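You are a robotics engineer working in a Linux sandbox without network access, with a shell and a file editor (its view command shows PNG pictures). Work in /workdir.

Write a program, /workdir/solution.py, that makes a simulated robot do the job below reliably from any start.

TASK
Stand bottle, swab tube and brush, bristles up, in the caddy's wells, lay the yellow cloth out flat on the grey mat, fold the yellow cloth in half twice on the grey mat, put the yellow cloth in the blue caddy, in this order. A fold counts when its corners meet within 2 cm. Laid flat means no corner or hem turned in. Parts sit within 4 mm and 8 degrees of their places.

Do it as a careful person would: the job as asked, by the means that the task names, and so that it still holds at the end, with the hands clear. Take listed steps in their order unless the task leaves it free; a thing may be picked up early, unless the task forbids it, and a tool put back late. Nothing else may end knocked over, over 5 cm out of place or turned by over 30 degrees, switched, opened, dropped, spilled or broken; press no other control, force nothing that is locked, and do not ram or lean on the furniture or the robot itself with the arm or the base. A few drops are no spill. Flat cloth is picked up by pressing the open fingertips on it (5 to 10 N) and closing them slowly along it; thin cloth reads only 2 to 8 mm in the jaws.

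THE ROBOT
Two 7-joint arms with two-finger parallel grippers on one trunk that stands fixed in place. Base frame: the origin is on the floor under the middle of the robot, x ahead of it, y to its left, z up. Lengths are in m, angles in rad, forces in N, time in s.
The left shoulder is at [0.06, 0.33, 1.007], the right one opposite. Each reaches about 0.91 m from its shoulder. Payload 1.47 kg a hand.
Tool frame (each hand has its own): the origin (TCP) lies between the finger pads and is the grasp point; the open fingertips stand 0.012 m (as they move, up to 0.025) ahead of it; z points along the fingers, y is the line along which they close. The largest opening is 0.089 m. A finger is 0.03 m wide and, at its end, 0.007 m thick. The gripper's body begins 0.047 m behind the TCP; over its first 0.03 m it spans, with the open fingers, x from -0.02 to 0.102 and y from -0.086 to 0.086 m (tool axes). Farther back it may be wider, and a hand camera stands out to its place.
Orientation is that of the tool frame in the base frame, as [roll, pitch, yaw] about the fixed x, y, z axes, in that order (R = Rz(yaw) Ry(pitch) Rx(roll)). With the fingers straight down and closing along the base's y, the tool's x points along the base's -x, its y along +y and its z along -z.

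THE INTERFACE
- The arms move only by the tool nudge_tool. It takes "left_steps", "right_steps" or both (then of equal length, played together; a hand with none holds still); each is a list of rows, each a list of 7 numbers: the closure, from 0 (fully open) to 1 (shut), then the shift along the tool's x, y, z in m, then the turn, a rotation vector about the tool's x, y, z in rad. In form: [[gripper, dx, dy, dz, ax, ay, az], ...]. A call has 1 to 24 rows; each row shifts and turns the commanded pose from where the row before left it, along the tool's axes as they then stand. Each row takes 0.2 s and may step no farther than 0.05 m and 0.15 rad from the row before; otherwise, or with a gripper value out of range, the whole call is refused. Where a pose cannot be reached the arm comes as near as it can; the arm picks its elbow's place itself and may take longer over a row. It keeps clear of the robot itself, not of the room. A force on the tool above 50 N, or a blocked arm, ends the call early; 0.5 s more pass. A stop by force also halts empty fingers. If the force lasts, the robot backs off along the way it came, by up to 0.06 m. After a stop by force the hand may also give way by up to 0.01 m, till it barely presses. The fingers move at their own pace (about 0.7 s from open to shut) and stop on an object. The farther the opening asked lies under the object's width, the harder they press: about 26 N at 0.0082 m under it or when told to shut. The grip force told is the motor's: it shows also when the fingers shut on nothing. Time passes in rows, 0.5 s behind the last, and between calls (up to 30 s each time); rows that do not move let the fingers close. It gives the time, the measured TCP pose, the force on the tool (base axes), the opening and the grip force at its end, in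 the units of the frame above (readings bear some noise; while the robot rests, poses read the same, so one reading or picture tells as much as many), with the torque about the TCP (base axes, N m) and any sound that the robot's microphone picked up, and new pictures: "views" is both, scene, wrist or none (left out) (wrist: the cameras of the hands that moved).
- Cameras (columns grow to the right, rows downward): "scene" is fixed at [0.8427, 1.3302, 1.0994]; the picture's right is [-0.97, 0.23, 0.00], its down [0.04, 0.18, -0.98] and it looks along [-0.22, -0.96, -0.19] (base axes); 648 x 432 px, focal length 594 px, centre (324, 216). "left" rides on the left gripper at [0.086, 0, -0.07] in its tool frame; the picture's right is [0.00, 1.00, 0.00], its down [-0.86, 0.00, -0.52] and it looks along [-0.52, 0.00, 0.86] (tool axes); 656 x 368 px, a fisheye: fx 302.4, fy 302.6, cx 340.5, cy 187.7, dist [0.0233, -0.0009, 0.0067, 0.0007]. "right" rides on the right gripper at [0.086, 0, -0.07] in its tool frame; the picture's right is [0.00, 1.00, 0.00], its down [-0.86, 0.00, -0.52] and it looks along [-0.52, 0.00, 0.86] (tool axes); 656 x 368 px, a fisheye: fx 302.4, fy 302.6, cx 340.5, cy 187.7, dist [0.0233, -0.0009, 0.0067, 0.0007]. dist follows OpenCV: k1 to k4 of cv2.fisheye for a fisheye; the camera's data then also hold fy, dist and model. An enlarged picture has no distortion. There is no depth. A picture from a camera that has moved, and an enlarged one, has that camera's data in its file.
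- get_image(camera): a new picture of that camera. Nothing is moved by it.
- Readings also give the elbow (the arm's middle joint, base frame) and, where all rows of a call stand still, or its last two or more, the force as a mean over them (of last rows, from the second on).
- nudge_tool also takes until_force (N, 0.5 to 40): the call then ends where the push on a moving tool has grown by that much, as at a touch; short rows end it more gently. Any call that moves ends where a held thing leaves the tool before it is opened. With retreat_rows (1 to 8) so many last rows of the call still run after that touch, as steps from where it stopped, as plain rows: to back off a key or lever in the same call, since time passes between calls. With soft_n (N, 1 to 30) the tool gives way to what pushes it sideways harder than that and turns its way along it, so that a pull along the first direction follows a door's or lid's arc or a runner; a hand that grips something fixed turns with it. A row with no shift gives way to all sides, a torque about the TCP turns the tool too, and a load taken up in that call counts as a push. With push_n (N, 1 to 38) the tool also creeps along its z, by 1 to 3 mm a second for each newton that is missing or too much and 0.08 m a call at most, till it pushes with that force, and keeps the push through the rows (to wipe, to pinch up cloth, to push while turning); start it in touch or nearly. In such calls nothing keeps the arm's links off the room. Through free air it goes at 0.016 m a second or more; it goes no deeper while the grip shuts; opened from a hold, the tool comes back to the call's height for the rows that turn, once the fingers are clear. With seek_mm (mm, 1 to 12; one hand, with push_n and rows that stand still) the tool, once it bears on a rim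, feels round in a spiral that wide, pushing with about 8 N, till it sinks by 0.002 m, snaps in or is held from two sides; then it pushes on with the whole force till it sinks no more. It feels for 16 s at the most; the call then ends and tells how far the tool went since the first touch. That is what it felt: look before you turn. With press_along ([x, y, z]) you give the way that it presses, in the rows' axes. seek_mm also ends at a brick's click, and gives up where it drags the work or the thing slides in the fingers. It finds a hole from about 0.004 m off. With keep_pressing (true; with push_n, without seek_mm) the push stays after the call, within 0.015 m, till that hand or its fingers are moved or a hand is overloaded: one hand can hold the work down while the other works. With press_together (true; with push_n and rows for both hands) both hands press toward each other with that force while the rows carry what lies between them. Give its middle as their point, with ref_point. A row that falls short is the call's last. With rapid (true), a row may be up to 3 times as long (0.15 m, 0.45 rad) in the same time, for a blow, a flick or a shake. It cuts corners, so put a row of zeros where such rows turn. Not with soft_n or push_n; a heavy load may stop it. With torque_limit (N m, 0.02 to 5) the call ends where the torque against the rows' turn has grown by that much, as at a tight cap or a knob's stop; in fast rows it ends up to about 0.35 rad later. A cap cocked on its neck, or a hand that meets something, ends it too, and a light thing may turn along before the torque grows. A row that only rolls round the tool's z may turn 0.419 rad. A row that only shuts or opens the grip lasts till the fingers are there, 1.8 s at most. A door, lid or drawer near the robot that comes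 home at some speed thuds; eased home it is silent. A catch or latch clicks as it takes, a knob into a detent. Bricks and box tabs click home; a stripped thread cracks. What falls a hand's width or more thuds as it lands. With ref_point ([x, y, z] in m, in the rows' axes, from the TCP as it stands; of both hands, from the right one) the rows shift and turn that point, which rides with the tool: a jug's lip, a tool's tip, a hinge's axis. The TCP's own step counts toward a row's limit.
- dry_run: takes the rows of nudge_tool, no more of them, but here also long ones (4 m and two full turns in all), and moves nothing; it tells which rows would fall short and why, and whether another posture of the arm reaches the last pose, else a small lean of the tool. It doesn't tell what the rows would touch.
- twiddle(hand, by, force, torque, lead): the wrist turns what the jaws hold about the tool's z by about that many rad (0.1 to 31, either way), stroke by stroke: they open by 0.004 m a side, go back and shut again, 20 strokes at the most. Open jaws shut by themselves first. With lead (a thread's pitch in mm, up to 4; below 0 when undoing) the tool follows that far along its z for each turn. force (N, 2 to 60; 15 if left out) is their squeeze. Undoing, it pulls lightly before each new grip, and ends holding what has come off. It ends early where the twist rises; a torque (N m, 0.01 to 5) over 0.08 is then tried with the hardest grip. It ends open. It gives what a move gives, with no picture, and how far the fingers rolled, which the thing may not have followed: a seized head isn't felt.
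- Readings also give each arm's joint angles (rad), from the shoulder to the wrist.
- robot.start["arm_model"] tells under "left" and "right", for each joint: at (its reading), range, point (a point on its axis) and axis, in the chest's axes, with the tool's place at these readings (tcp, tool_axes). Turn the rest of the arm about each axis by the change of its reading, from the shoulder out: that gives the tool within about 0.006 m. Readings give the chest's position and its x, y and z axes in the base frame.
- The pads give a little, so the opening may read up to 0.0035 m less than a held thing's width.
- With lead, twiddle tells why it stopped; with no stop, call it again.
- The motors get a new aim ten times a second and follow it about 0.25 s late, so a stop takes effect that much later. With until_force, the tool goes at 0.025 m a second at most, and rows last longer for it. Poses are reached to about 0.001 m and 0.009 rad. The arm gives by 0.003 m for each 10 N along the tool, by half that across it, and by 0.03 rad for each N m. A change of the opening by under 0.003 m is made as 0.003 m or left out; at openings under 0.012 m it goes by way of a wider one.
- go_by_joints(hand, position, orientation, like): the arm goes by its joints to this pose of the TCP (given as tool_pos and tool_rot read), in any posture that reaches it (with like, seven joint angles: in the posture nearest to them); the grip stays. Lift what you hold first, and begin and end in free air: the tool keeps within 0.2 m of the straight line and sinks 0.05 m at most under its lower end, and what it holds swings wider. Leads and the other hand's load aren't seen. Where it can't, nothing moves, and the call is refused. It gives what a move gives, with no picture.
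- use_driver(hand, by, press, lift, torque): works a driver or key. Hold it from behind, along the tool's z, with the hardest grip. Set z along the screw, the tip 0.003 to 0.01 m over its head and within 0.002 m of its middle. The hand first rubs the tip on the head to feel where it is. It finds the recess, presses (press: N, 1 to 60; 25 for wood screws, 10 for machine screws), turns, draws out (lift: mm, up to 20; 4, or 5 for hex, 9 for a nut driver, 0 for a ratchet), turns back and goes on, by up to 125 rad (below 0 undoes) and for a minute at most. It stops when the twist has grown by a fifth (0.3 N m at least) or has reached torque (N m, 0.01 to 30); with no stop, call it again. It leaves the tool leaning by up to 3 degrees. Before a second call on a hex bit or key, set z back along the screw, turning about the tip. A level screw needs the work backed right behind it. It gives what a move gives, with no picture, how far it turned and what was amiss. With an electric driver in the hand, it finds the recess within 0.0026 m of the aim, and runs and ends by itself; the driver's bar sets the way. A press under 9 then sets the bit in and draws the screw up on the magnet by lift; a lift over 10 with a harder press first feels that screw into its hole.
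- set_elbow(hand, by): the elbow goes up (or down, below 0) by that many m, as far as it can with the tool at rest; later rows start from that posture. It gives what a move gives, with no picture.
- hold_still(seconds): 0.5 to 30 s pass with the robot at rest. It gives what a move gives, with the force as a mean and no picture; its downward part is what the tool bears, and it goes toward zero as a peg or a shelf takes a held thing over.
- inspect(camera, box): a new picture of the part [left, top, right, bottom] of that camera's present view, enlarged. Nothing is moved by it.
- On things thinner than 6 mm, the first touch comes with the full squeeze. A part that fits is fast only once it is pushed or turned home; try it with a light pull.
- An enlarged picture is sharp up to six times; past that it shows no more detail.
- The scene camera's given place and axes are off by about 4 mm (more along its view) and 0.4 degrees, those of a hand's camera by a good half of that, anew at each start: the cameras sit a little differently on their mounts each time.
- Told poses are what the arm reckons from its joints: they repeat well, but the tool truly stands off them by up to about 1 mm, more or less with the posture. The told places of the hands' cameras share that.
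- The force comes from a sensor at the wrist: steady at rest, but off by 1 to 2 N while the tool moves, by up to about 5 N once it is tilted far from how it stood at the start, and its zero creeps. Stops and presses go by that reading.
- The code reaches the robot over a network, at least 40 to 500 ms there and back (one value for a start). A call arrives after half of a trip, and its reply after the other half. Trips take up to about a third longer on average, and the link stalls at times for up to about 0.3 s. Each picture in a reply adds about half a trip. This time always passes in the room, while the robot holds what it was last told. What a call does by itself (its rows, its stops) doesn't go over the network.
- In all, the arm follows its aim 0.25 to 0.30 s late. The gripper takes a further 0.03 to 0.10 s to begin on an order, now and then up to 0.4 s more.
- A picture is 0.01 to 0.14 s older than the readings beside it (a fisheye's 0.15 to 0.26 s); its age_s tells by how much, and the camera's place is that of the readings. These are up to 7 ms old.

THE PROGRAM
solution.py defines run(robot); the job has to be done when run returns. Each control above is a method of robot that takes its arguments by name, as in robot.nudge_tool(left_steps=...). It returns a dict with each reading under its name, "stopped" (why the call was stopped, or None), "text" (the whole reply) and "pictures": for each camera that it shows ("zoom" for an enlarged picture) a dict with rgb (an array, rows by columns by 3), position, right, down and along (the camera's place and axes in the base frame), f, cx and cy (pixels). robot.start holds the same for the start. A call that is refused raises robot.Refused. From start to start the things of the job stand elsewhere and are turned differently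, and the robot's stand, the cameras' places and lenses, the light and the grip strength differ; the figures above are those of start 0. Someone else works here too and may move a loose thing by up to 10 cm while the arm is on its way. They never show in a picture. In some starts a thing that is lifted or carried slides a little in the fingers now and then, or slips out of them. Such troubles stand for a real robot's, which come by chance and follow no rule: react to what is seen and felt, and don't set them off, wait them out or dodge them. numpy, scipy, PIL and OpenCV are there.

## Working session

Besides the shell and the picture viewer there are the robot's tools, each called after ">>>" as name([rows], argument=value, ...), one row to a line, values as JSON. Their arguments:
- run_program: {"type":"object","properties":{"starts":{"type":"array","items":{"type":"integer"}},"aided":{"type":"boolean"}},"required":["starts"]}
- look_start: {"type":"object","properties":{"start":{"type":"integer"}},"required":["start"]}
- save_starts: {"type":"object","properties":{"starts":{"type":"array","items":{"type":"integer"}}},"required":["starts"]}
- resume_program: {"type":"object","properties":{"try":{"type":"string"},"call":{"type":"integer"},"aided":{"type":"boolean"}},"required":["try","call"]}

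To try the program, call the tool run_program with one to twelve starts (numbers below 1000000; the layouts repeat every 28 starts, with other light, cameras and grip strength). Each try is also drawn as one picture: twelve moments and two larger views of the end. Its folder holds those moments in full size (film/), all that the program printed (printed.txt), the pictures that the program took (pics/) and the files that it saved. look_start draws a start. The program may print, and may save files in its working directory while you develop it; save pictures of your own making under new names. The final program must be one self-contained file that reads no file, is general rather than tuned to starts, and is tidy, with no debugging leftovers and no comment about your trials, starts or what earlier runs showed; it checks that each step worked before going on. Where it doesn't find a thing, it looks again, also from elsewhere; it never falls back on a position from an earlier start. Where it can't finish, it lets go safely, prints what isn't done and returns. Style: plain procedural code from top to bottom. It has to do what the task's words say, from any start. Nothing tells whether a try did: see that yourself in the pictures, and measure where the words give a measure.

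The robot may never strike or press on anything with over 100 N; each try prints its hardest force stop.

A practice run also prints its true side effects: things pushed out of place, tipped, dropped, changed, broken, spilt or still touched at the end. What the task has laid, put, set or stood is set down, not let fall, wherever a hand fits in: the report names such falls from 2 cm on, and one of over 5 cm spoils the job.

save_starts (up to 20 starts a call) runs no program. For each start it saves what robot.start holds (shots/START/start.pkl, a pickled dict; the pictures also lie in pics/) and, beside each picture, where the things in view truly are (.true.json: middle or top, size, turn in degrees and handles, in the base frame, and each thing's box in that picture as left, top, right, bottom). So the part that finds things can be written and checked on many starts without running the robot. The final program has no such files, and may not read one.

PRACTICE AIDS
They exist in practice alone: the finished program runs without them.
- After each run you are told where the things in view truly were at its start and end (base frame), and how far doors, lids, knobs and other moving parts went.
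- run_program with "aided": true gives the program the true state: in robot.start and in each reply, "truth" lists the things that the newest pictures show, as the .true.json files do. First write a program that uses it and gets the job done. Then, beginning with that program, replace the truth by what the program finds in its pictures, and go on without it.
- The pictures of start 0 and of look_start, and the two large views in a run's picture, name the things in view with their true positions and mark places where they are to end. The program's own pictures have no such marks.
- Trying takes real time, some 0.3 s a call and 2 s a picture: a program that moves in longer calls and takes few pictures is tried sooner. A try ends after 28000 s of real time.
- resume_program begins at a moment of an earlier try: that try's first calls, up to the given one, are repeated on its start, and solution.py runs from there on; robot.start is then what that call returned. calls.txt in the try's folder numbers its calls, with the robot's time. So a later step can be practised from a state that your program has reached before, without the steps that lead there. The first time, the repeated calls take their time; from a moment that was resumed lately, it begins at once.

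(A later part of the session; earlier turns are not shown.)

```bash
cd /workdir && cat src/items.py
```

```text
# ---------------------------------------------------------------- bottle, swab tube and brush

# All lengths run from the foot. mark: the middle of the coloured part; hold: where the fingers take it.
# back: the tool's lean when it takes the thing lying, so as to turn it up for its well.
ITEMS = {
    "bottle": {"well": 0, "radius": 0.02, "length": 0.101, "colour": "red",
               "mark": 0.093, "mark_radius": 0.0106, "hold": 0.066, "back": -0.25},
    "swab tube": {"well": 1, "radius": 0.0135, "length": 0.088, "colour": "green",
                  "mark": 0.07, "mark_radius": 0.0127, "hold": 0.066, "back": -0.2},
    "brush": {"well": 2, "radius": 0.0075, "length": 0.128, "colour": "brown",
              "mark": 0.118, "mark_radius": 0.0065, "hold": 0.079, "back": 0.0},
}
HANDLE = 0.094  # the length of the brush's black handle
WELL_DEPTH = 0.037
CLEAR = 0.022  # the room kept under a carried thing


def floor_at(xy):
    """The height of what a thing rests on there: the mat, the tray or the bench."""
    mat = WORLD["mat"]
    if max(abs((xy[:2] - mat[:2]) @ toward(mat[2] + a)) for a in (0, np.pi / 2)) < MAT / 2:
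        return WORLD["table"] + 0.002
    return WORLD["table"] + (0.004 if norm(xy[:2] - tray()[0]) < 0.12 else 0.0)


def standing(foot):
    return {"foot": foot, "axis": UP, "stands": True}


def lying(name, foot, way):
    return {"foot": vec(foot, floor_at(foot) + ITEMS[name]["radius"]), "axis": vec(way, 0), "stands": False}


def middle_of(name, item):
    return (item["foot"] + item["axis"] * ITEMS[name]["length"] / 2)[:2]


def step_across(view, shade, line, gap):
    """How much brighter the picture is to one side of these points than to the other."""
    return sample(view, shade, line + gap) - sample(view, shade, line - gap)


def see_brush(cam, centre, half, res):
    """The lying brush: a small brown tuft with a dark, straight handle leading away from it."""
    view = top_view(cam, floor_at(centre) + 0.0075, centre, half, res)
    shade = cv2.GaussianBlur(np.log(view["rgb"].max(2) + 0.03), (0, 0), 0.0006 / res)
    mark, best = ITEMS["brush"]["mark"], (0.12, None)
    along = np.linspace(0.008, HANDLE - 0.008, 14)[:, None] - mark

    def darkness(tuft, angles, gap):
        way, side = toward(angles).T[:, None], toward(angles + np.pi / 2).T[:, None]
        line = tuft + along * way
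        steps = [step_across(view, shade, line + 0.0075 * k * side, gap * k * side) for k in (-1, 1)]
        return (np.clip(np.minimum(*steps), -0.2, 0.5) * sample(view, view["seen"], line) * (line[..., 0] > WORLD["edge"] - 0.02)).mean(-1)

    for patch in patches(view, opened(view, coloured(view, "brown") & ~coloured(view, "cloth"), 0.005), 0.00009)[:25]:
        points = places(view, patch)
        if np.ptp(points, axis=0).max() > 0.05 or points[:, 0].mean() < WORLD["edge"]:
            continue
        tuft, angles = points.mean(0), np.linspace(-np.pi, np.pi, 180)
        angle = angles[np.argmax(darkness(tuft, angles, 0.005))]
        angles = angle + np.linspace(-0.12, 0.12, 25)
        for at in tuft + np.outer(np.linspace(-0.005, 0.005, 11), toward(angle + np.pi / 2)):
            score = darkness(at, angles, 0.004) + darkness(at, angles, 0.002)
            if score.max() / 2 > best[0]:
                way = toward(angles[np.argmax(score)])
                best = (score.max() / 2, lying("brush", at - mark * way, way))
    return best[1]


def see_mark(cam, name, centre, half, res, foot_z):
    """Where the coloured part of a standing thing is and how wide it looks, as a share of its true width."""
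    spec = ITEMS[name]
    view = top_view(cam, foot_z + spec["mark"], centre, half, res)
    found = patches(view, opened(view, coloured(view, spec["colour"]), 0.003), 0.6 * spec["mark_radius"] ** 2)
    if not found:
        return None, 0
    first = places(view, found[0]).mean(0)
    mask = np.any([m for m in found if norm(places(view, m).mean(0) - first) < 0.05], 0)
    top = (cam["position"][2] - foot_z - spec["length"]) / (cam["position"][2] - view["z"])
    radius = ndimage.distance_transform_edt(ndimage.binary_fill_holes(mask)).max() * res * top
    return places(view, mask).mean(0), radius / spec["mark_radius"]


def see_fallen(cam, name, centre):
    """A bottle or tube that lies on its side: the coloured part gives its place, the outline its direction."""
    spec = ITEMS[name]
    view = top_view(cam, floor_at(centre) + spec["radius"], centre, 0.16, 0.0007)
    found = patches(view, opened(view, coloured(view, spec["colour"]), 0.003), 0.00012)
    if not found:
        return None
    marks = [places(view, m).mean(0) for m in found[:2]]
    if name == "swab tube" and len(marks) == 2:
        way = unit(marks[1] - marks[0])
        return lying(name, marks[1] - 0.082 * way, way)
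    shade = cv2.GaussianBlur(np.log(view["rgb"].mean(2) + 0.03), (0, 0), 1)
    s = np.linspace(0.008, spec["mark"] - 0.025, 20)[:, None]
    scores = []
    angles = np.linspace(0, 2 * np.pi, 180, endpoint=False)
    for a in angles:
        line, side = marks[0] + (s - spec["mark"]) * toward(a), toward(a + np.pi / 2)
        steps = [step_across(view, shade, line + spec["radius"] * k * side, 0.002 * k * side) for k in (-1, 1)]
        scores.append(sum(np.sqrt(np.median(np.abs(step))) for step in steps))
    way = toward(angles[np.argmax(ndimage.gaussian_filter1d(scores, 1.5, mode="wrap"))])
    return lying(name, marks[0] - spec["mark"] * way, way)


def glimpse(cam, name):
    """A thing's rough pose from a wide view, or None."""
    if name == "brush":
        return see_brush(cam, *BENCH, 0.0015)
    xy, _ = see_mark(cam, name, *BENCH, 0.0015, WORLD["table"])
    return None if xy is None else standing(vec(xy, floor_at(xy)))


def note_obstacles(cam):
    """Remember what stands about in this view, as (x, y, radius, top) posts."""
    for name in ITEMS:
        item = glimpse(cam, name)
        if item is not None and name not in WORLD["done"]:
            WORLD["things"][name] = item
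    view = top_view(cam, WORLD["table"] + 0.01, *BENCH, 0.012)
    cloth = patches(view, coloured(view, "yellow"), 0.004)
    if cloth:
        depth = ndimage.distance_transform_edt(cloth[0])[cloth[0]] * view["res"]
        tops = WORLD["table"] + np.minimum(0.06, 1.5 * depth)
        WORLD["heap"] = np.column_stack([places(view, cloth[0]), np.full(len(depth), 0.006), tops])


def obstacles(name):
    posts = [np.array([[0, 0, 0, 0.0]]), WORLD["heap"]]
    for key, item in WORLD["things"].items():
        spec = ITEMS[key]
        for s in [] if key == name else np.linspace(0, spec["length"], 1 if item["stands"] else 9):
            top = item["foot"][2] + (spec["length"] if item["stands"] else spec["radius"])
            posts.append([vec((item["foot"] + s * item["axis"])[:2], spec["radius"], top)])
    middle, ahead = tray()
    side = ahead[::-1] * [-1, 1]
    for t in np.linspace(-1, 1, 15):
        for a, b in ((t, -1), (t, 1), (-1, t), (1, t), (1.25, t), (1.5, t)):
            posts.append([vec(middle + 0.106 * (a * ahead + b * side), 0.004, WORLD["table"] + BLOCK)])
    return np.vstack(posts)


def hand_points(opening):
    """Points on the outside of the fingers, the gripper's body and its camera, in the tool frame."""
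    half = opening / 2
    body = [[x, side * y, z] for side in (-1, 1) for x in (-0.015, 0, 0.015)
            for y, z in ((half, 0.024), (half + 0.008, 0.024), (half + 0.012, 0), (half + 0.025, -0.025), (half + 0.042, -0.047))]
    body += [[x, y, -0.047] for x in (0.03, 0.065, 0.102) for y in (-0.02, 0.02)]
    return np.array(body + [[-0.04, y, -0.09] for y in (-0.05, 0, 0.05)])


def clearance(p, R, opening, posts):
    """The least gap between the open hand and the posts."""
    points = p + hand_points(opening) @ R.T
    beside = np.linalg.norm(points[:, None, :2] - posts[:, :2], axis=2) - posts[:, 2]
    return float(np.maximum(beside, points[:, None, 2] - posts[:, 3]).min())


def grip_pose(name, item, heading, tilt):
    spec, R = ITEMS[name], lean(heading, tilt)
    spot = item["foot"] + spec["hold"] * item["axis"]
    if item["stands"]:
        return spot - 0.006 * R[:, 2], R
    low = floor_at(spot) + max(0.0012, spec["radius"] - 0.012)
    return vec((spot - 0.02 * R[:, 2])[:2], low + tip_drop(R, 2 * spec["radius"])), R


def choose_grip(hand, name, item, upright):
    """The best way for a hand to take a thing, as (heading, tilt), or None. upright: it is to go into its well."""
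    spec, out = ITEMS[name], outward(hand, item["foot"])
    if item["stands"]:
        turns = np.linspace(-0.7, 0.7, 5) if upright else np.linspace(-1.6, 1.6, 17)
        ways = [(out + t, tilt) for t in turns for tilt in ([LOOK_TILT] if upright else [LOOK_TILT, 0.25, 0, 0.8])]
    elif upright:
        ways = [(bearing(item["axis"]), spec["back"])] if -1.3 < wrap(bearing(item["axis"]) - out) < -0.7 and item.get("laid") else []
    else:
        ways = [(bearing(item["axis"]), tilt) for tilt in (0, 0.3, 0.6)]
        if abs(wrap(ways[0][0] - out)) > 2.3:
            ways = [(heading + np.pi, tilt) for heading, tilt in ways]
    posts, best = obstacles(name), (-np.inf, None)
    for heading, tilt in ways:
        p, R = grip_pose(name, item, heading, tilt)
        room = clearance(p, R, 2 * spec["radius"] + 0.024, posts)
        turn = abs(wrap(heading - out))
        score = min(room, 0.02) - 0.002 * turn * (1 + 2 * tilt) - 0.002 * abs(tilt - (LOOK_TILT if item["stands"] else 0))
        if min(spare_reach(hand, p, R), spare_reach(hand, p + 0.05 * UP, R)) > 0.008 and turn < 2.5 and score > best[0]:
            best = (score, (heading, tilt))
    return best[1]


def look_at_item(hand, name, item):
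    """Look down on a thing from close by till it is under the camera; None if it is not there."""
    spec = ITEMS[name]
    xy = middle_of(name, item)
    for _ in range(4):
        cam = look(hand, xy, 0.27)
        below = cam["position"][:2]
        item = see_brush(cam, xy, 0.2, 0.0006) if name == "brush" else None
        if item is None:
            at, size = see_mark(cam, name, xy, 0.07 if name == "brush" else 0.16, 0.0005, floor_at(xy))
            if at is None or name == "brush" and not 0.75 < size < 1.6:
                return None
            item = standing(vec(at, floor_at(at))) if size > 0.82 or name == "brush" else see_fallen(cam, name, at)
            if size > 1.2:
                item["foot"][2] = WORLD["table"] + BLOCK
        if item is None:
            return None
        moved, xy = norm(middle_of(name, item) - xy), middle_of(name, item)
        if norm(xy - below) < 0.025 or moved < 0.004:
            WORLD["things"][name] = item
            return item
    return None


def worker_for(xy):
    return min(HANDS, key=lambda h: norm(xy - SHOULDER[h][:2]) - (0.08 if h == "right" else 0))


def find_item(name):
    """Look for a thing where it was last known, then all over the bench."""
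    item = known = WORLD["things"].pop(name, None)
    views = [(hand, *v) for pair in zip(*map(survey_poses, HANDS)) for hand, v in zip(HANDS, pair)]
    for view in [None, *views]:
        if view is not None:
            note_obstacles(look(*view))
            item = WORLD["things"].pop(name, None)
        if item is not None:
            item = look_at_item(worker_for(middle_of(name, item)), name, item)
            if item is not None:
                item["laid"] = known is not None and known.get("laid") and norm(item["foot"] - known["foot"]) < 0.03
                return item
    raise Trouble(f"the {name} was not found")


def holds(hand):
    return width(hand) > 0.008


def take(hand, name, item, heading, tilt):
    """Grip a thing and lift it a little; returns its foot and axis in the tool frame, or None."""
    spec = ITEMS[name]
    p, R = grip_pose(name, item, heading, tilt)
    make_room(hand, p)
    GRIP[hand] = closure(2 * spec["radius"] + 0.024)
    rise = spec["length"] - spec["hold"] + 0.04 if item["stands"] else 2 * spec["radius"] + 0.025
    travel(hand, p + rise * UP, R, over=0.15, rest=2)
    cam = picture(hand)
    if item["stands"]:
        at, _ = see_mark(cam, name, item["foot"], 0.05, 0.0005, item["foot"][2])
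        there = at is not None and norm(at - item["foot"][:2]) < 0.009
    else:
        mark = item["foot"] + spec["mark"] * item["axis"]
        there = any(coloured(top_view(cam, mark[2] + up, mark, 0.006, 0.0005), spec["colour"]).mean() > 0.2
                    for up in ([0] if item["laid"] else np.arange(0, 0.05, 0.01)))
    if not there:
        print('not there', item)  # DEV
        return None
    if go(hand, p, R, step=0.01, until_force=5) and pose(hand)[0][2] > p[2] + 0.004:
        show('bumped', hand)  # DEV
        shift(hand, rise * UP)
        return None
    if name == "brush" and not item["stands"]:
        shift(hand, -0.008 * UP, step=0.002, until_force=1.5)
    else:
        go(hand, p, R)
    jaws(hand, closure(2 * spec["radius"] + 0.003), rows=2)
    jaws(hand, 1.0, rows=2)
    p, R = pose(hand)
    show('gripped', hand)  # DEV
    if abs(width(hand) - 2 * spec["radius"] + 0.001) > 0.005:
        let_go(hand, name)
        return None
    shift(hand, CLEAR * UP)
    return (item["foot"] - p) @ R * [1, 0, 1], unit(item["axis"] @ R * [1, 0, 1])


def let_go(hand, name):
    jaws(hand, closure(2 * ITEMS[name]["radius"] + 0.018), rows=3)
    R = pose(hand)[1]
    if R[2, 2] > -0.6:
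        shift(hand, -0.05 * R[:, 2], step=0.02)
    go(hand, within_reach(hand, pose(hand)[0] + 0.08 * UP, R), step=0.03)


def carry_way(name, held, start, goal, lane, ramp):
    """Tool poses from start to goal that keep beyond x = lane and just clear of what is on the way, and their cost."""
    spec, posts = ITEMS[name], obstacles(name)
    rim = [held[0] + s * held[1] + spec["radius"] * k * d for s in np.linspace(0, spec["length"], 6) for k in (-1, 1)
           for d in (vec(0, 1, 0), np.cross(held[1], [0, 1, 0]))]
    body = np.vstack([hand_points(2 * spec["radius"]), rim])
    (p0, R0), (p1, R1) = start, goal
    spin = Rot.from_matrix(R0.T @ R1).as_rotvec()
    corners = np.array([p0[:2], *(vec(max(p[0], lane), p0[1] + t * (p1[1] - p0[1])) for p, t in ((p0, ramp), (p1, 0.9))), p1[:2]])
    run = np.cumsum(vec(0, np.linalg.norm(np.diff(corners, axis=0), axis=1) + 1e-6))
    count = int(max(run[-1] / 0.018, norm(spin) / 0.089)) + 1
    upright = (R0 @ held[1])[2] > 0.7
    way, heights = [], []
    for t in np.linspace(0, 1, count + 1):
        xy = vec(*(np.interp(t * run[-1], run, corners[:, i]) for i in range(2)))
        R = R0 @ rotv((t if upright else min(t * count * 0.089 / max(norm(spin), 1e-6), 1)) * spin)
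        points = body @ R.T + vec(xy, 0)
        near = np.linalg.norm(points[:, None, :2] - posts[:, :2], axis=2) < posts[:, 2] + 0.02
        heights.append((np.where(near, posts[:, 3], WORLD["table"] + 0.002).max(1) + CLEAR - points[:, 2]).max())
        way.append((xy, R))
    heights[-1] = max(heights[-1], p1[2])
    heights = [max(z - 0.012 * max(abs(i - k) - 1, 0) for i, z in enumerate(heights)) for k in range(count + 1)]
    way = [(vec(xy, z), R) for (xy, R), z in zip(way, heights)]
    margin = 0.2 if upright else 0.11
    return way, sum(0.02 + p[2] - min(p0[2], p1[2]) + max(0, WORLD["edge"] + margin - p[0]) for p, R in way)


def carry(hand, name, held, foot, R):
    """Take a held thing to where its foot is at foot, low and away from the bench's edge; False if it got lost."""
    goal = (foot - R @ held[0], R)
    ways = [carry_way(name, held, pose(hand), goal, WORLD["edge"] + lane, ramp)
            for lane in (0, 0.08, 0.11, 0.15, 0.2) for ramp in (0.1, 0.5)]
    way = min(ways, key=lambda w: w[1] + sum(spare_reach(hand, *at) < 0.005 for at in w[0]))[0]
    make_room(hand, goal[0])
    move({hand: way + [goal]}, step=0.023, turn=0.09, rest=2)
    show('carried', hand)  # DEV
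    if holds(hand) and not NOW["stopped"] and norm(pose(hand)[0] - goal[0]) < 0.008:
        return True
    WORLD["things"][name] = standing(vec(pose(hand)[0][:2], WORLD["table"]))
    if holds(hand):
        set_down(hand, name)
    else:
        shift(hand, 0.08 * UP)
    park(hand, plain=True)
    return False


def set_down(hand, name):
    """Lower a held thing till it bears, then let it go."""
    shift(hand, (WORLD["table"] + 0.015 - pose(hand)[0][2]) * UP, step=0.004, until_force=3)
    show('set down', hand)  # DEV
    let_go(hand, name)


def hand_over_place(hand, name, stands, tilt):
    """A free spot on the mat that this hand reaches with ease, and the right one too with its grip for the well."""
    posts = obstacles(name)

    def merit(xy):
        leans = {hand: lean(outward(hand, xy), tilt)}, {"right": lean(outward("right", xy) - 1.0, 0.5 if stands else ITEMS[name]["back"])}
        reach = [spare_reach(h, vec(xy, WORLD["table"] + z), R)
                 for way in leans for h, R in way.items() for z in (0.035, 0.15 if stands else 0.09)]
        return min(0.07, (np.linalg.norm(posts[:, :2] - xy, axis=1) - posts[:, 2]).min()) + 2 * min(0, min(reach) - 0.025)

    return max((on_mat(x, y) for x in ((0, -0.05, -0.1) if stands else (-0.08, -0.11)) for y in (-0.07, -0.1, -0.13, -0.02)), key=merit)


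def pass_on(hand, name, item, way):
    """Move a thing to the mat, standing or lying so that the right hand can take it for its well."""
    spec, xy = ITEMS[name], hand_over_place(hand, name, item["stands"], way[1])
    held = take(hand, name, item, *way)
    if held is None:
        return
    if item["stands"]:
        R = lean(outward(hand, xy), way[1])
        there = standing(vec(xy, floor_at(xy)))
    else:
        aim = outward("right", xy) - 1.0
        if abs(wrap(way[0] - bearing(item["axis"]))) > 1:
            aim = outward(hand, xy) + np.pi / 2
        R = lean(way[0] + aim - bearing(item["axis"]), way[1])
        there = dict(lying(name, xy - (spec["hold"] - 0.01) * toward(aim), toward(aim)), laid=True)
    if carry(hand, name, held, there["foot"] + CLEAR * UP, R):
        set_down(hand, name)
        WORLD["things"][name] = there


def refresh_wells(cam, k, slack):
    """Measure the wells anew from a view of well k, if it has moved by more than slack; False if it is not near where it was."""
    found = fit_well(cam, WORLD["wells"][k], WELL_RADIUS[k])
    print('well', k, WORLD["wells"][k], found, NOW['right_joint angles'])  # DEV
    if found is not None and norm(found - WORLD["wells"][k]) > slack:
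        WORLD["wells"] += found - WORLD["wells"][k]
    return found is not None


def lower_into_well(hand, over, R):
    """Lower the held thing from over its well, and feel round for the hole if it bears on the rim; returns how deep it went."""
    go(hand, vec(over[:2], pose(hand)[0][2]), R, step=0.02, rest=2)
    if not holds(hand):
        return 0.0
    go(hand, over - (WELL_DEPTH + 0.005) * UP, R, step=0.004, until_force=3.5)
    show(f'in depth {over[2] - pose(hand)[0][2]:.4f}', hand)  # DEV
    if holds(hand) and over[2] - pose(hand)[0][2] < 0.008:
        jaws(hand, 1.0, rows=3, push_n=8, seek_mm=6, press_along=(-UP @ R).tolist())
        show(f'in depth {over[2] - pose(hand)[0][2]:.4f} seek', hand)  # DEV
        if over[2] - pose(hand)[0][2] > 0.008:
            WORLD["wells"][:, :2] += (pose(hand)[0] - over)[:2] / 2
    return over[2] - pose(hand)[0][2]


def stand_in_well(name, item, way):
    hand, k = "right", ITEMS[name]["well"]
    held = take(hand, name, item, *way)
    if held is None:
        return
    well, heading = WORLD["wells"][k], outward(hand, WORLD["wells"][k])
    if item["stands"]:
        R, back = lean(heading, way[1]), -0.045 * toward(heading)
    else:
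        # Turning it up with the fingers still pointing sideways keeps the wrist above the hand.
        heading -= 0.5
        R, back = lean(heading, way[1] + np.pi / 2), -0.13 * toward(heading) + 0.075 * toward(heading - np.pi / 2)
        if not carry(hand, name, held, vec(middle_of(name, item), item["foot"][2] + CLEAR), lean(way[0], way[1] + np.pi / 2)):
            return
    if not carry(hand, name, held, well + vec(back, CLEAR + 0.008), R):
        return
    wrist_free = item["stands"] or NOW[hand + "_joint angles"][5] > 0.3
    if not wrist_free or not refresh_wells(picture(hand), k, 0.002 if item["stands"] else 0.0035):
        put_back(hand, name, item, held, way)
        park(hand, plain=True)
        find_wells_again()
        return
    well = WORLD["wells"][k]
    depth = lower_into_well(hand, well - R @ held[0] - (0 if item["stands"] else 0.0018) * R[:, 2], R)
    if depth > 0.008 or not holds(hand):
        let_go(hand, name)
        WORLD["things"][name] = standing(well - WELL_DEPTH * UP)
    else:
        shift(hand, CLEAR * UP)
        put_back(hand, name, item, (held[0] + min(depth, 0) * held[1], held[1]), way)


def put_back(hand, name, item, held, way):
    """Return a held thing to where it was taken, for a fresh grip."""
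    turned = (vec(middle_of(name, item), item["foot"][2] + CLEAR), lean(way[0], way[1] + np.pi / 2))
    if (item["stands"] or carry(hand, name, held, *turned)) and carry(hand, name, held, item["foot"] + CLEAR * UP, lean(*way)):
        set_down(hand, name)
        WORLD["things"][name] = item


def in_well(name):
    """Look whether a thing stands in its well, top up and all the way down."""
    spec = ITEMS[name]
    foot = WORLD["wells"][spec["well"]] - WELL_DEPTH * UP
    cam = look("right", foot, 0.29)
    at, size = see_mark(cam, name, foot, 0.04, 0.0004, foot[2])
    print('in well?', name, at, size, foot)  # DEV
    return at is not None and norm(at - foot[:2]) < 0.009 and 0.75 < size < (1.5 if name == "brush" else 1.15)


def near_its_well(name, within):
    item = WORLD["things"].get(name)
    return item is not None and item["stands"] and norm((item["foot"] - WORLD["wells"][ITEMS[name]["well"]])[:2]) < within


def put_away(name):
    for _ in range(12):
        item = find_item(name)
        print(name, middle_of(name, item), item["stands"], (truth(name.split()[-1]) or {}).get('centre'))  # DEV
        if near_its_well(name, 0.11):
            find_wells_again()
        hand = worker_for(middle_of(name, item))
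        way = choose_grip(hand, name, item, True) if hand == "right" else None
        level = not item["stands"] or len({floor_at(item["foot"] + [0, y, 0]) for y in (-0.02, 0.02)}) == 1
        if way is not None and level and not near_its_well(name, 0.008):
            stand_in_well(name, item, way)
        elif not near_its_well(name, 0.008):
            ways = [(h, choose_grip(h, name, item, False)) for h in (hand, other(hand))]
            hand, way = next(((h, w) for h, w in ways if w is not None), (None, None))
            if way is None:
                raise Trouble(f"the {name} is out of reach")
            pass_on(hand, name, item, way)
        if near_its_well(name, 0.008) and in_well(name):
            WORLD["done"].append(name)
            report(f"the {name} stands in its well")
            return
    raise Trouble(f"the {name} did not go into its well")


def get_ready():
    """Bring the arms into their plain posture and measure the bench, the mat and the caddy."""
    for hand in HANDS:
        unwind(hand, *view_pose(hand, *next(survey_poses(hand))))
    find_mat()
    WORLD["table"] = feel_height("right", on_mat(-0.11, -0.11)) - 0.002
    WORLD["table_doubt"] = 0.0005
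    print('table', WORLD["table"], WORLD["mat"], WORLD["edge"])  # DEV
    calibrate_on_wells()
    note_obstacles(look("left", *next(survey_poses("left"))))
```

View /workdir/runs/093_start1021/film.png

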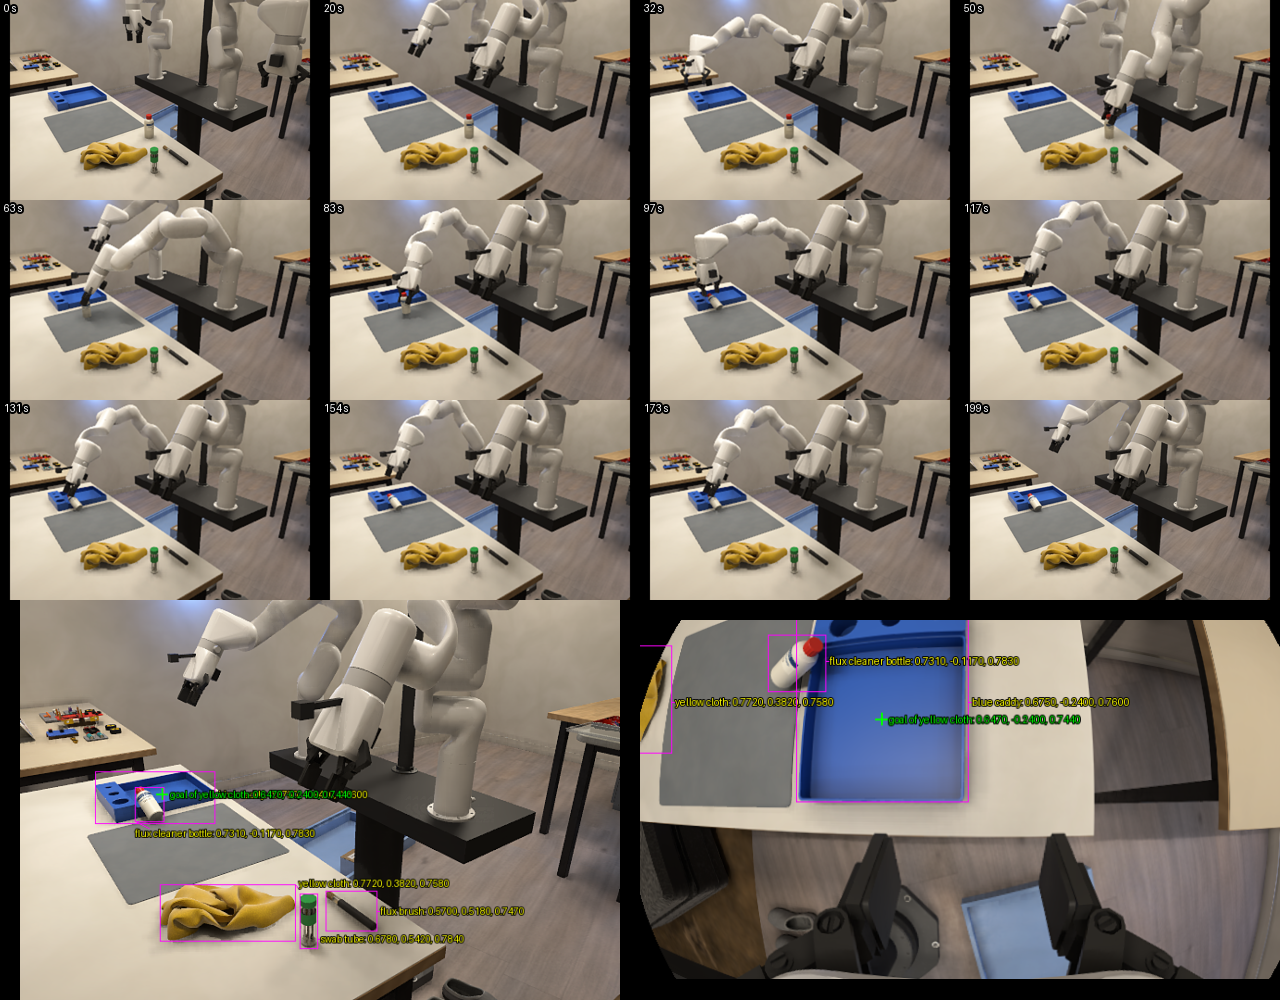

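```bash
cd /workdir && cut -c1-170 runs/093_start1021/calls.txt | head -135; ls runs/093_start1021/pics | grep png | tr '\n' ' '
```

```text
1 3.5 s go_by_joints
2 7.7 s go_by_joints
3 9.9 s nudge_tool
4 10.0 s get_image
5 13.3 s nudge_tool
6 15.8 s nudge_tool
7 16.8 s nudge_tool
8 19.7 s nudge_tool
9 19.8 s get_image
10 23.9 s nudge_tool
11 24.0 s get_image
12 26.6 s nudge_tool
13 26.7 s get_image
14 29.3 s nudge_tool
15 29.4 s get_image
16 32.2 s nudge_tool
17 32.3 s get_image
18 33.7 s nudge_tool
19 33.8 s get_image
20 35.7 s nudge_tool
21 35.8 s get_image
22 37.4 s nudge_tool
23 37.5 s get_image
24 41.3 s nudge_tool
25 42.1 s nudge_tool
26 43.6 s nudge_tool
27 45.4 s nudge_tool
28 46.4 s nudge_tool
29 49.9 s nudge_tool
30 53.5 s go_by_joints
31 57.1 s nudge_tool
32 60.6 s nudge_tool
33 61.7 s nudge_tool
34 63.2 s nudge_tool
35 64.6 s nudge_tool
36 67.6 s nudge_tool
37 71.5 s nudge_tool
38 71.6 s get_image
39 73.1 s nudge_tool
40 73.2 s get_image
41 77.0 s nudge_tool
42 77.8 s nudge_tool
43 79.2 s nudge_tool
44 81.0 s nudge_tool
45 82.7 s nudge_tool
46 85.0 s nudge_tool
47 86.9 s nudge_tool
48 89.1 s nudge_tool
49 90.0 s go_by_joints
50 92.6 s nudge_tool
51 92.7 s get_image
52 96.7 s nudge_tool
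53 96.8 s get_image
54 99.6 s nudge_tool
55 100.7 s nudge_tool
56 104.4 s nudge_tool
57 104.5 s get_image
58 105.8 s nudge_tool
59 105.9 s get_image
60 107.9 s nudge_tool
61 108.0 s get_image
62 110.3 s nudge_tool
63 110.5 s get_image
64 112.6 s nudge_tool
65 112.7 s get_image
66 114.6 s nudge_tool
67 114.7 s get_image
68 116.9 s nudge_tool
69 117.0 s get_image
70 120.4 s nudge_tool
71 121.5 s nudge_tool
72 122.9 s nudge_tool
73 123.0 s get_image
74 125.0 s nudge_tool
75 125.1 s get_image
76 127.3 s nudge_tool
77 127.4 s get_image
78 130.8 s nudge_tool
79 132.0 s nudge_tool
80 133.5 s nudge_tool
81 133.6 s get_image
82 135.5 s nudge_tool
83 135.7 s get_image
84 137.8 s nudge_tool
85 137.9 s get_image
86 141.4 s nudge_tool
87 142.4 s nudge_tool
88 143.9 s nudge_tool
89 144.0 s get_image
90 145.9 s nudge_tool
91 146.0 s get_image
92 148.2 s nudge_tool
93 148.3 s get_image
94 151.7 s nudge_tool
95 152.8 s nudge_tool
96 154.2 s nudge_tool
97 154.5 s get_image
98 156.5 s nudge_tool
99 156.6 s get_image
100 158.8 s nudge_tool
101 158.9 s get_image
102 162.3 s nudge_tool
103 163.4 s nudge_tool
104 164.8 s nudge_tool
105 164.9 s get_image
106 166.9 s nudge_tool
107 167.0 s get_image
108 169.2 s nudge_tool
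109 169.3 s get_image
110 172.8 s nudge_tool
111 174.6 s nudge_tool
112 176.8 s nudge_tool
113 176.9 s get_image
114 178.9 s nudge_tool
115 179.0 s get_image
116 181.2 s nudge_tool
117 181.3 s get_image
118 184.7 s nudge_tool
119 185.8 s nudge_tool
120 187.3 s nudge_tool
121 187.4 s get_image
122 189.4 s nudge_tool
123 189.5 s get_image
124 191.7 s nudge_tool
125 191.8 s get_image
126 195.1 s nudge_tool
127 196.3 s nudge_tool
128 198.8 s nudge_tool
000_left.png 000_right.png 000_scene.png 005_right.png 012_right.png 014_right.png 017_right.png 019_right.png 022_right.png 024_left.png 026_left.png 029_left.png 049_right.png 051_right.png 065_right.png 068_right.png 073_right.png 075_right.png 077_right.png 080_right.png 082_right.png 084_right.png 087_right.png 091_right.png 094_right.png 096_right.png 101_right.png 103_right.png 106_right.png 110_right.png 113_right.png 115_right.png 120_right.png 122_right.png 124_right.png 129_right.png 131_right.png 133_right.png 138_right.png 140_right.png 142_right.png 147_right.png 149_right.png 151_right.png 
```

View /workdir/runs/093_start1016/film.png

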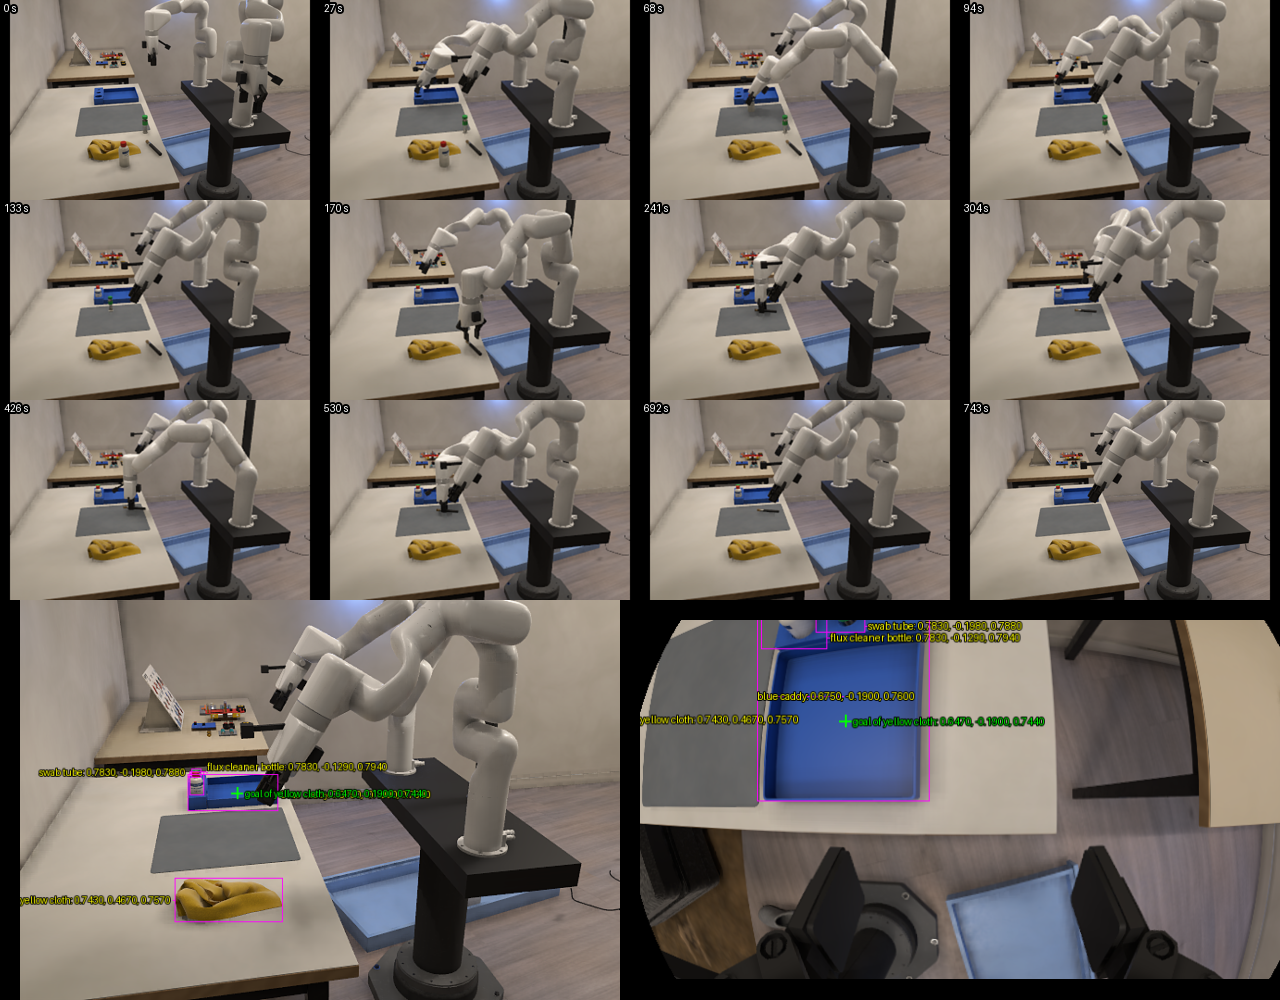

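View /workdir/runs/093_start1024/film.png

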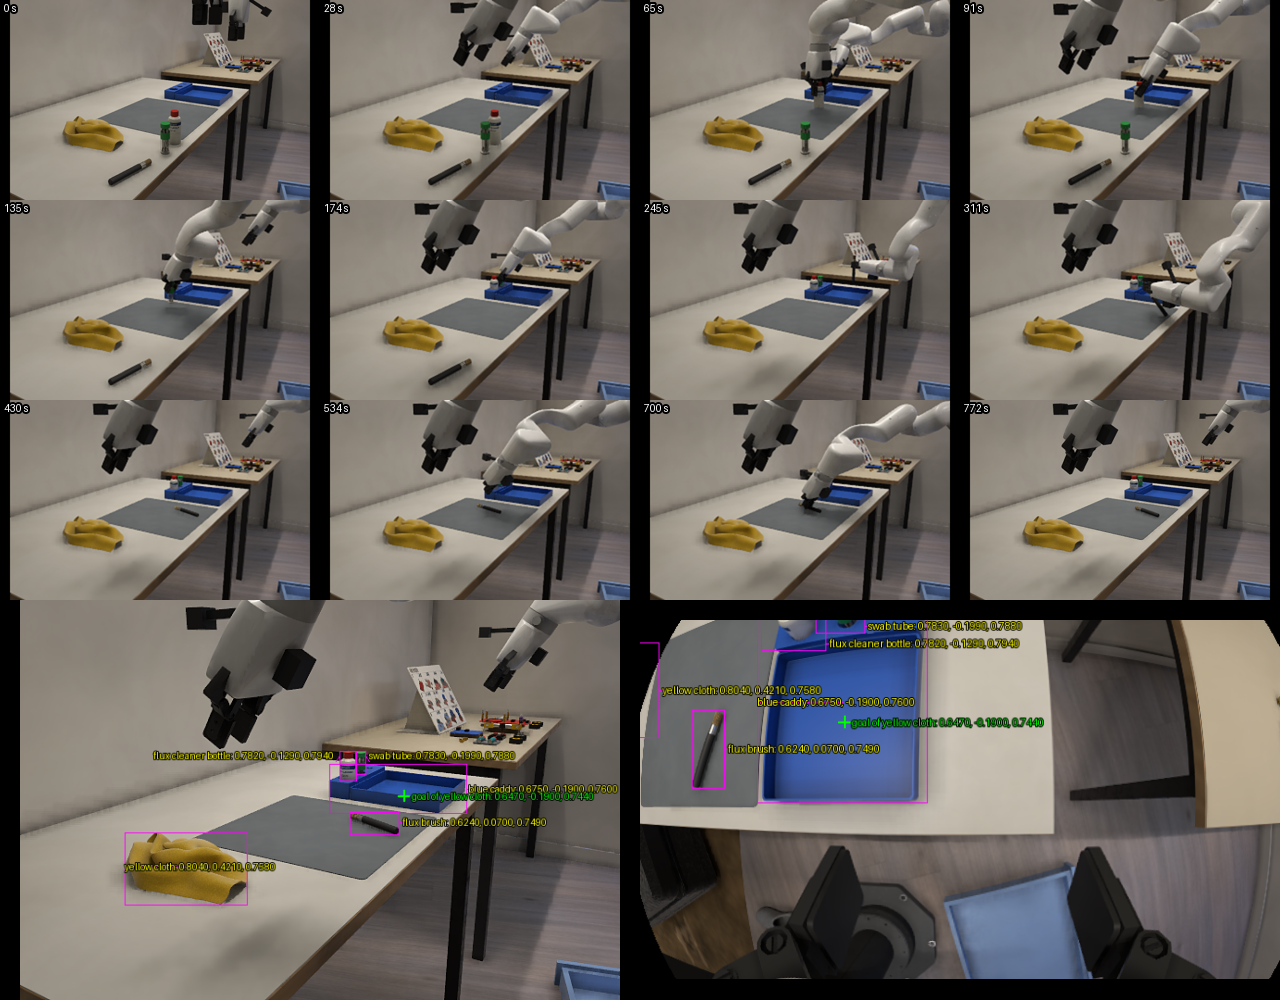

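```bash
cd /workdir && cat tools/tl.py; cat tools/cz.py | head -40; ls runs/093_start1024; cat runs/093_start1024/pics/$(ls runs/093_start1024/pics | grep json | tail -1) | head -c 900; sed -n 235,334p src/base.py
```

```text
# tl.py cols half res RUN START t0 t1 [high] ... : top views of the program's pictures in a time span
import sys; sys.path.insert(0,'/workdir/tools')
from off import *
use(globals(),'base','bench')
def shots(run,start):
    d=f'/workdir/runs/{run}_start{start}'
    ts=[float(l.split()[1]) for l in open(d+'/calls.txt') if 'get_image' in l]
    fs=[f for f in sorted(glob.glob(d+'/pics/*.png')) if '/000_' not in f]
    assert len(ts)==len(fs),(len(ts),len(fs))
    return list(zip(ts,fs))
def draw(t,f,start,half,res):
    cam=load(f); hit=cam['position']+cam['along']*(0.745-cam['position'][2])/cam['along'][2]
    v=top_view(cam,0.745,hit[:2]+(0.06,0),0.35,0.004); m=patches(v,coloured(v,'yellow'),0.002)
    c=places(v,m[0]).mean(0) if m else hit[:2]
    v=top_view(cam,0.745,c,half,res); im=u8(v)
    cv2.putText(im,f"{start} {t:.0f}s {f.split('_')[-1][0]} {c[0]:.2f},{c[1]:.2f}",(2,12),0,0.4,(255,0,255),1)
    return im
if __name__=='__main__':
    cols,half,res=int(sys.argv[1]),float(sys.argv[2]),float(sys.argv[3]); ims=[]
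    for a in sys.argv[4:]:
        run,start,t0,t1,*z=a.split(':')
        for t,f in shots(run,start):
            if float(t0)<=t<=float(t1) and load(f)['position'][2]>(float(z[0]) if z else 1.1): ims.append(draw(t,f,start,half,res))
    sheet(ims,cols)
import sys; sys.path.insert(0,'/workdir/tools')
from off import *
from tl import shots
exec(open('/workdir/final_v1.py').read())
WORLD.update(table=0.74,edge=0.495,mat=vec(0.71,0.08,0)); np.set_printoptions(precision=3,suppress=True,linewidth=200)
ims=[]
for a in sys.argv[1:]:
  run,s,t0,t1=a.split(':')
  for t,f in shots(run,s):
    cam=load(f)
    if cam['position'][2]<1.17 or not float(t0)<=t<=float(t1): continue
    v=see_cloth(cam,cam['position'][:2]+(0.115,0),0.34)
    if v is None or v['area']<0.85*SIDE**2: continue
    sq=fit_square(v); T=tips(v); cs=corners_of(sq); tp=[tip_near(T,c,0.07) for c in cs]
    q=[u8(top_view(cam,0.743,c['at']+0.02*c['inward'],0.03,0.0007)) for c in cs]
    im=np.ascontiguousarray(np.vstack([np.hstack([q[0],q[3]]),np.hstack([q[1],q[2]])]))
    cv2.putText(im,f"{s} {t:.0f}",(50,90),0,0.4,(255,0,255),1); ims.append(im)
    gaps=[((v["line"] - c["at"]) @ c["inward"]).min() for c in cs]
    if None not in tp:
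        at=np.array([x['at'] for x in tp]); sides=np.linalg.norm(at-np.roll(at,1,0),axis=1)
        dent=np.min([gap_to_segment(v["line"], at[k - 1], at[k]) for k in range(4)], 0).max()
        print(s,round(t),'gaps',np.round(np.array(gaps)*1000),'sides',round(np.abs(sides-SIDE).max()*1000),'dent',round(dent*1000,1),'skew',round(abs(norm(at[0] - at[2]) - norm(at[1] - at[3]))*1000),'doubt',[round(float(x['doubt']),1) for x in tp])
    else: print(s,round(t),'gaps',np.round(np.array(gaps)*1000))
sheet(ims,8)
calls.txt
film
film.png
pics
printed.txt
solution.py
{"position": [0.6705, -0.191, 1.1112], "right": [-0.0034, -1.0, -0.0026], "down": [-1.0, 0.0034, 0.0007], "along": [-0.0007, 0.0026, -1.0], "f": 302.4, "cx": 340.5, "cy": 187.7, "fy": 302.6, "dist": [0.0233, -0.0009, 0.0067, 0.0007], "model": "fisheye", "age_s": 0.241}# ---------------------------------------------------------------- pictures

def picture(hand):
    """A picture from a hand at rest, with the measured error of its mount taken out."""
    cam = dict(call("get_image", camera=hand)["pictures"][hand], tool=pose(hand), opening=width(hand))
    return corrected(cam, RIG[hand])


def corrected(cam, error):
    """error: the camera's shift and turn in the tool frame and the share by which its focal length is off."""
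    R = cam["tool"][1]
    turn = rotv(R @ error[3:6])
    out = dict(cam, position=cam["position"] + R @ error[:3], f=cam["f"] * (1 + error[6]), fy=cam["fy"] * (1 + error[6]))
    out.update({k: turn @ cam[k] for k in ("right", "down", "along")})
    return out


def look(hand, xy, height, heading=None):
    make_room(hand, xy)
    GRIP[hand] = 0.0
    travel(hand, *view_pose(hand, xy, height, heading), over=min(0.17, height - 0.104), rest=2)
    return picture(hand)


def project(cam, points):
    d = np.asarray(points, float) - cam["position"]
    x, y, z = d @ cam["right"], d @ cam["down"], d @ cam["along"]
    r = np.hypot(x, y)
    a = np.arctan2(r, z)
    s = a * np.polyval([*cam["dist"][::-1], 1], a * a) / np.maximum(r, 1e-9)
    return np.stack([cam["cx"] + cam["f"] * x * s, cam["cy"] + cam["fy"] * y * s], -1)


def clear_view(cam):
    """The pixels that the hand's own fingers do not hide."""
    mask = np.ones(cam["rgb"].shape[:2], np.uint8)
    p, R = cam["tool"]
    half, tip = cam["opening"] / 2, tip_ahead(cam["opening"])
    for side in (-1, 1):
        for x, y0, y1, z0, z1 in ((0.017, -0.002, 0.01, tip - 0.03, tip + 0.002), (0.018, -0.002, 0.016, tip - 0.06, tip - 0.022),
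                                  (0.022, -0.002, 0.04, tip - 0.09, tip - 0.045)):
            box = np.array([[a, side * (half + b), c] for a in (-x, x) for b in (y0, y1) for c in (z0, z1)])
            cv2.fillConvexPoly(mask, cv2.convexHull(project(cam, p + box @ R.T).astype(np.int32)), 0)
    v, u = np.indices(mask.shape)
    mask[np.hypot(u - cam["cx"], v - cam["cy"]) > 1.08 * cam["f"]] = 0
    return mask


def balanced(cam):
    """The picture scaled so that the white bench reads about 1 in each colour."""
    rgb = cv2.GaussianBlur(cam["rgb"], (0, 0), 0.6).astype(np.float32)
    flat = rgb[::3, ::3].reshape(-1, 3)
    pale = flat[flat.min(1) > 0.68 * flat.max(1)]
    return rgb / pale[pale.sum(1) >= np.percentile(pale.sum(1), 85)].mean(0)


def top_view(cam, z, centre, half, res):
    """The picture as a map of the level plane at z: rows go along x, columns along y."""
    half = np.broadcast_to(half, 2)
    origin = np.asarray(centre)[:2] - half
    X, Y = np.meshgrid(*(origin[i] + res * np.arange(int(2 * half[i] / res) + 1) for i in range(2)), indexing="ij")
    uv = project(cam, np.dstack([X, Y, np.full_like(X, z)])).astype(np.float32)
    rgb = cv2.remap(balanced(cam), uv, None, cv2.INTER_LINEAR)
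    seen = cv2.remap(clear_view(cam), uv, None, cv2.INTER_NEAREST) > 0
    return {"rgb": rgb, "seen": seen, "origin": origin, "res": res, "z": z, "eye": cam["position"]}


def places(view, mask):
    return view["origin"] + view["res"] * np.argwhere(mask)


def sample(view, layer, xy):
    index = np.moveaxis((np.asarray(xy) - view["origin"]) / view["res"], -1, 0)
    return ndimage.map_coordinates(np.asarray(layer, np.float32), index, order=1)


def coloured(view, colour):
    hue, sat, val = cv2.split(cv2.cvtColor(view["rgb"], cv2.COLOR_RGB2HSV))
    mid, span, least = {"red": (0, 16, 0.4), "brown": (32, 16, 0.3), "yellow": (45, 17, 0.3), "cloth": (48, 8, 0.62),
                        "green": (135, 35, 0.25), "blue": (220, 22, 0.35)}[colour]
    return view["seen"] & (np.abs((hue - mid + 180) % 360 - 180) < span) & (sat > least) & (val > 0.1)


def patches(view, mask, least):
    """The connected parts of a mask that cover at least so many square metres, largest first."""
    labels, count = ndimage.label(mask)
    areas = np.bincount(labels.ravel(), minlength=count + 1)[1:] * view["res"] ** 2
    return [labels == k + 1 for k in np.argsort(-areas) if areas[k] >= least]


def opened(view, mask, size):
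    n = 2 * int(size / view["res"] / 2) + 1
    return cv2.morphologyEx(mask.astype(np.uint8), cv2.MORPH_OPEN, cv2.getStructuringElement(cv2.MORPH_ELLIPSE, (n, n))) > 0


def box_of(points):
    """Middle, direction of the long side, length and breadth of the least rectangle round points."""
    c = cv2.boxPoints(cv2.minAreaRect((points * 1000).astype(np.float32))).astype(float) / 1000
    a, b = sorted((c[1] - c[0], c[2] - c[1]), key=norm, reverse=True)
    return c.mean(0), unit(a), norm(a), norm(b)
```

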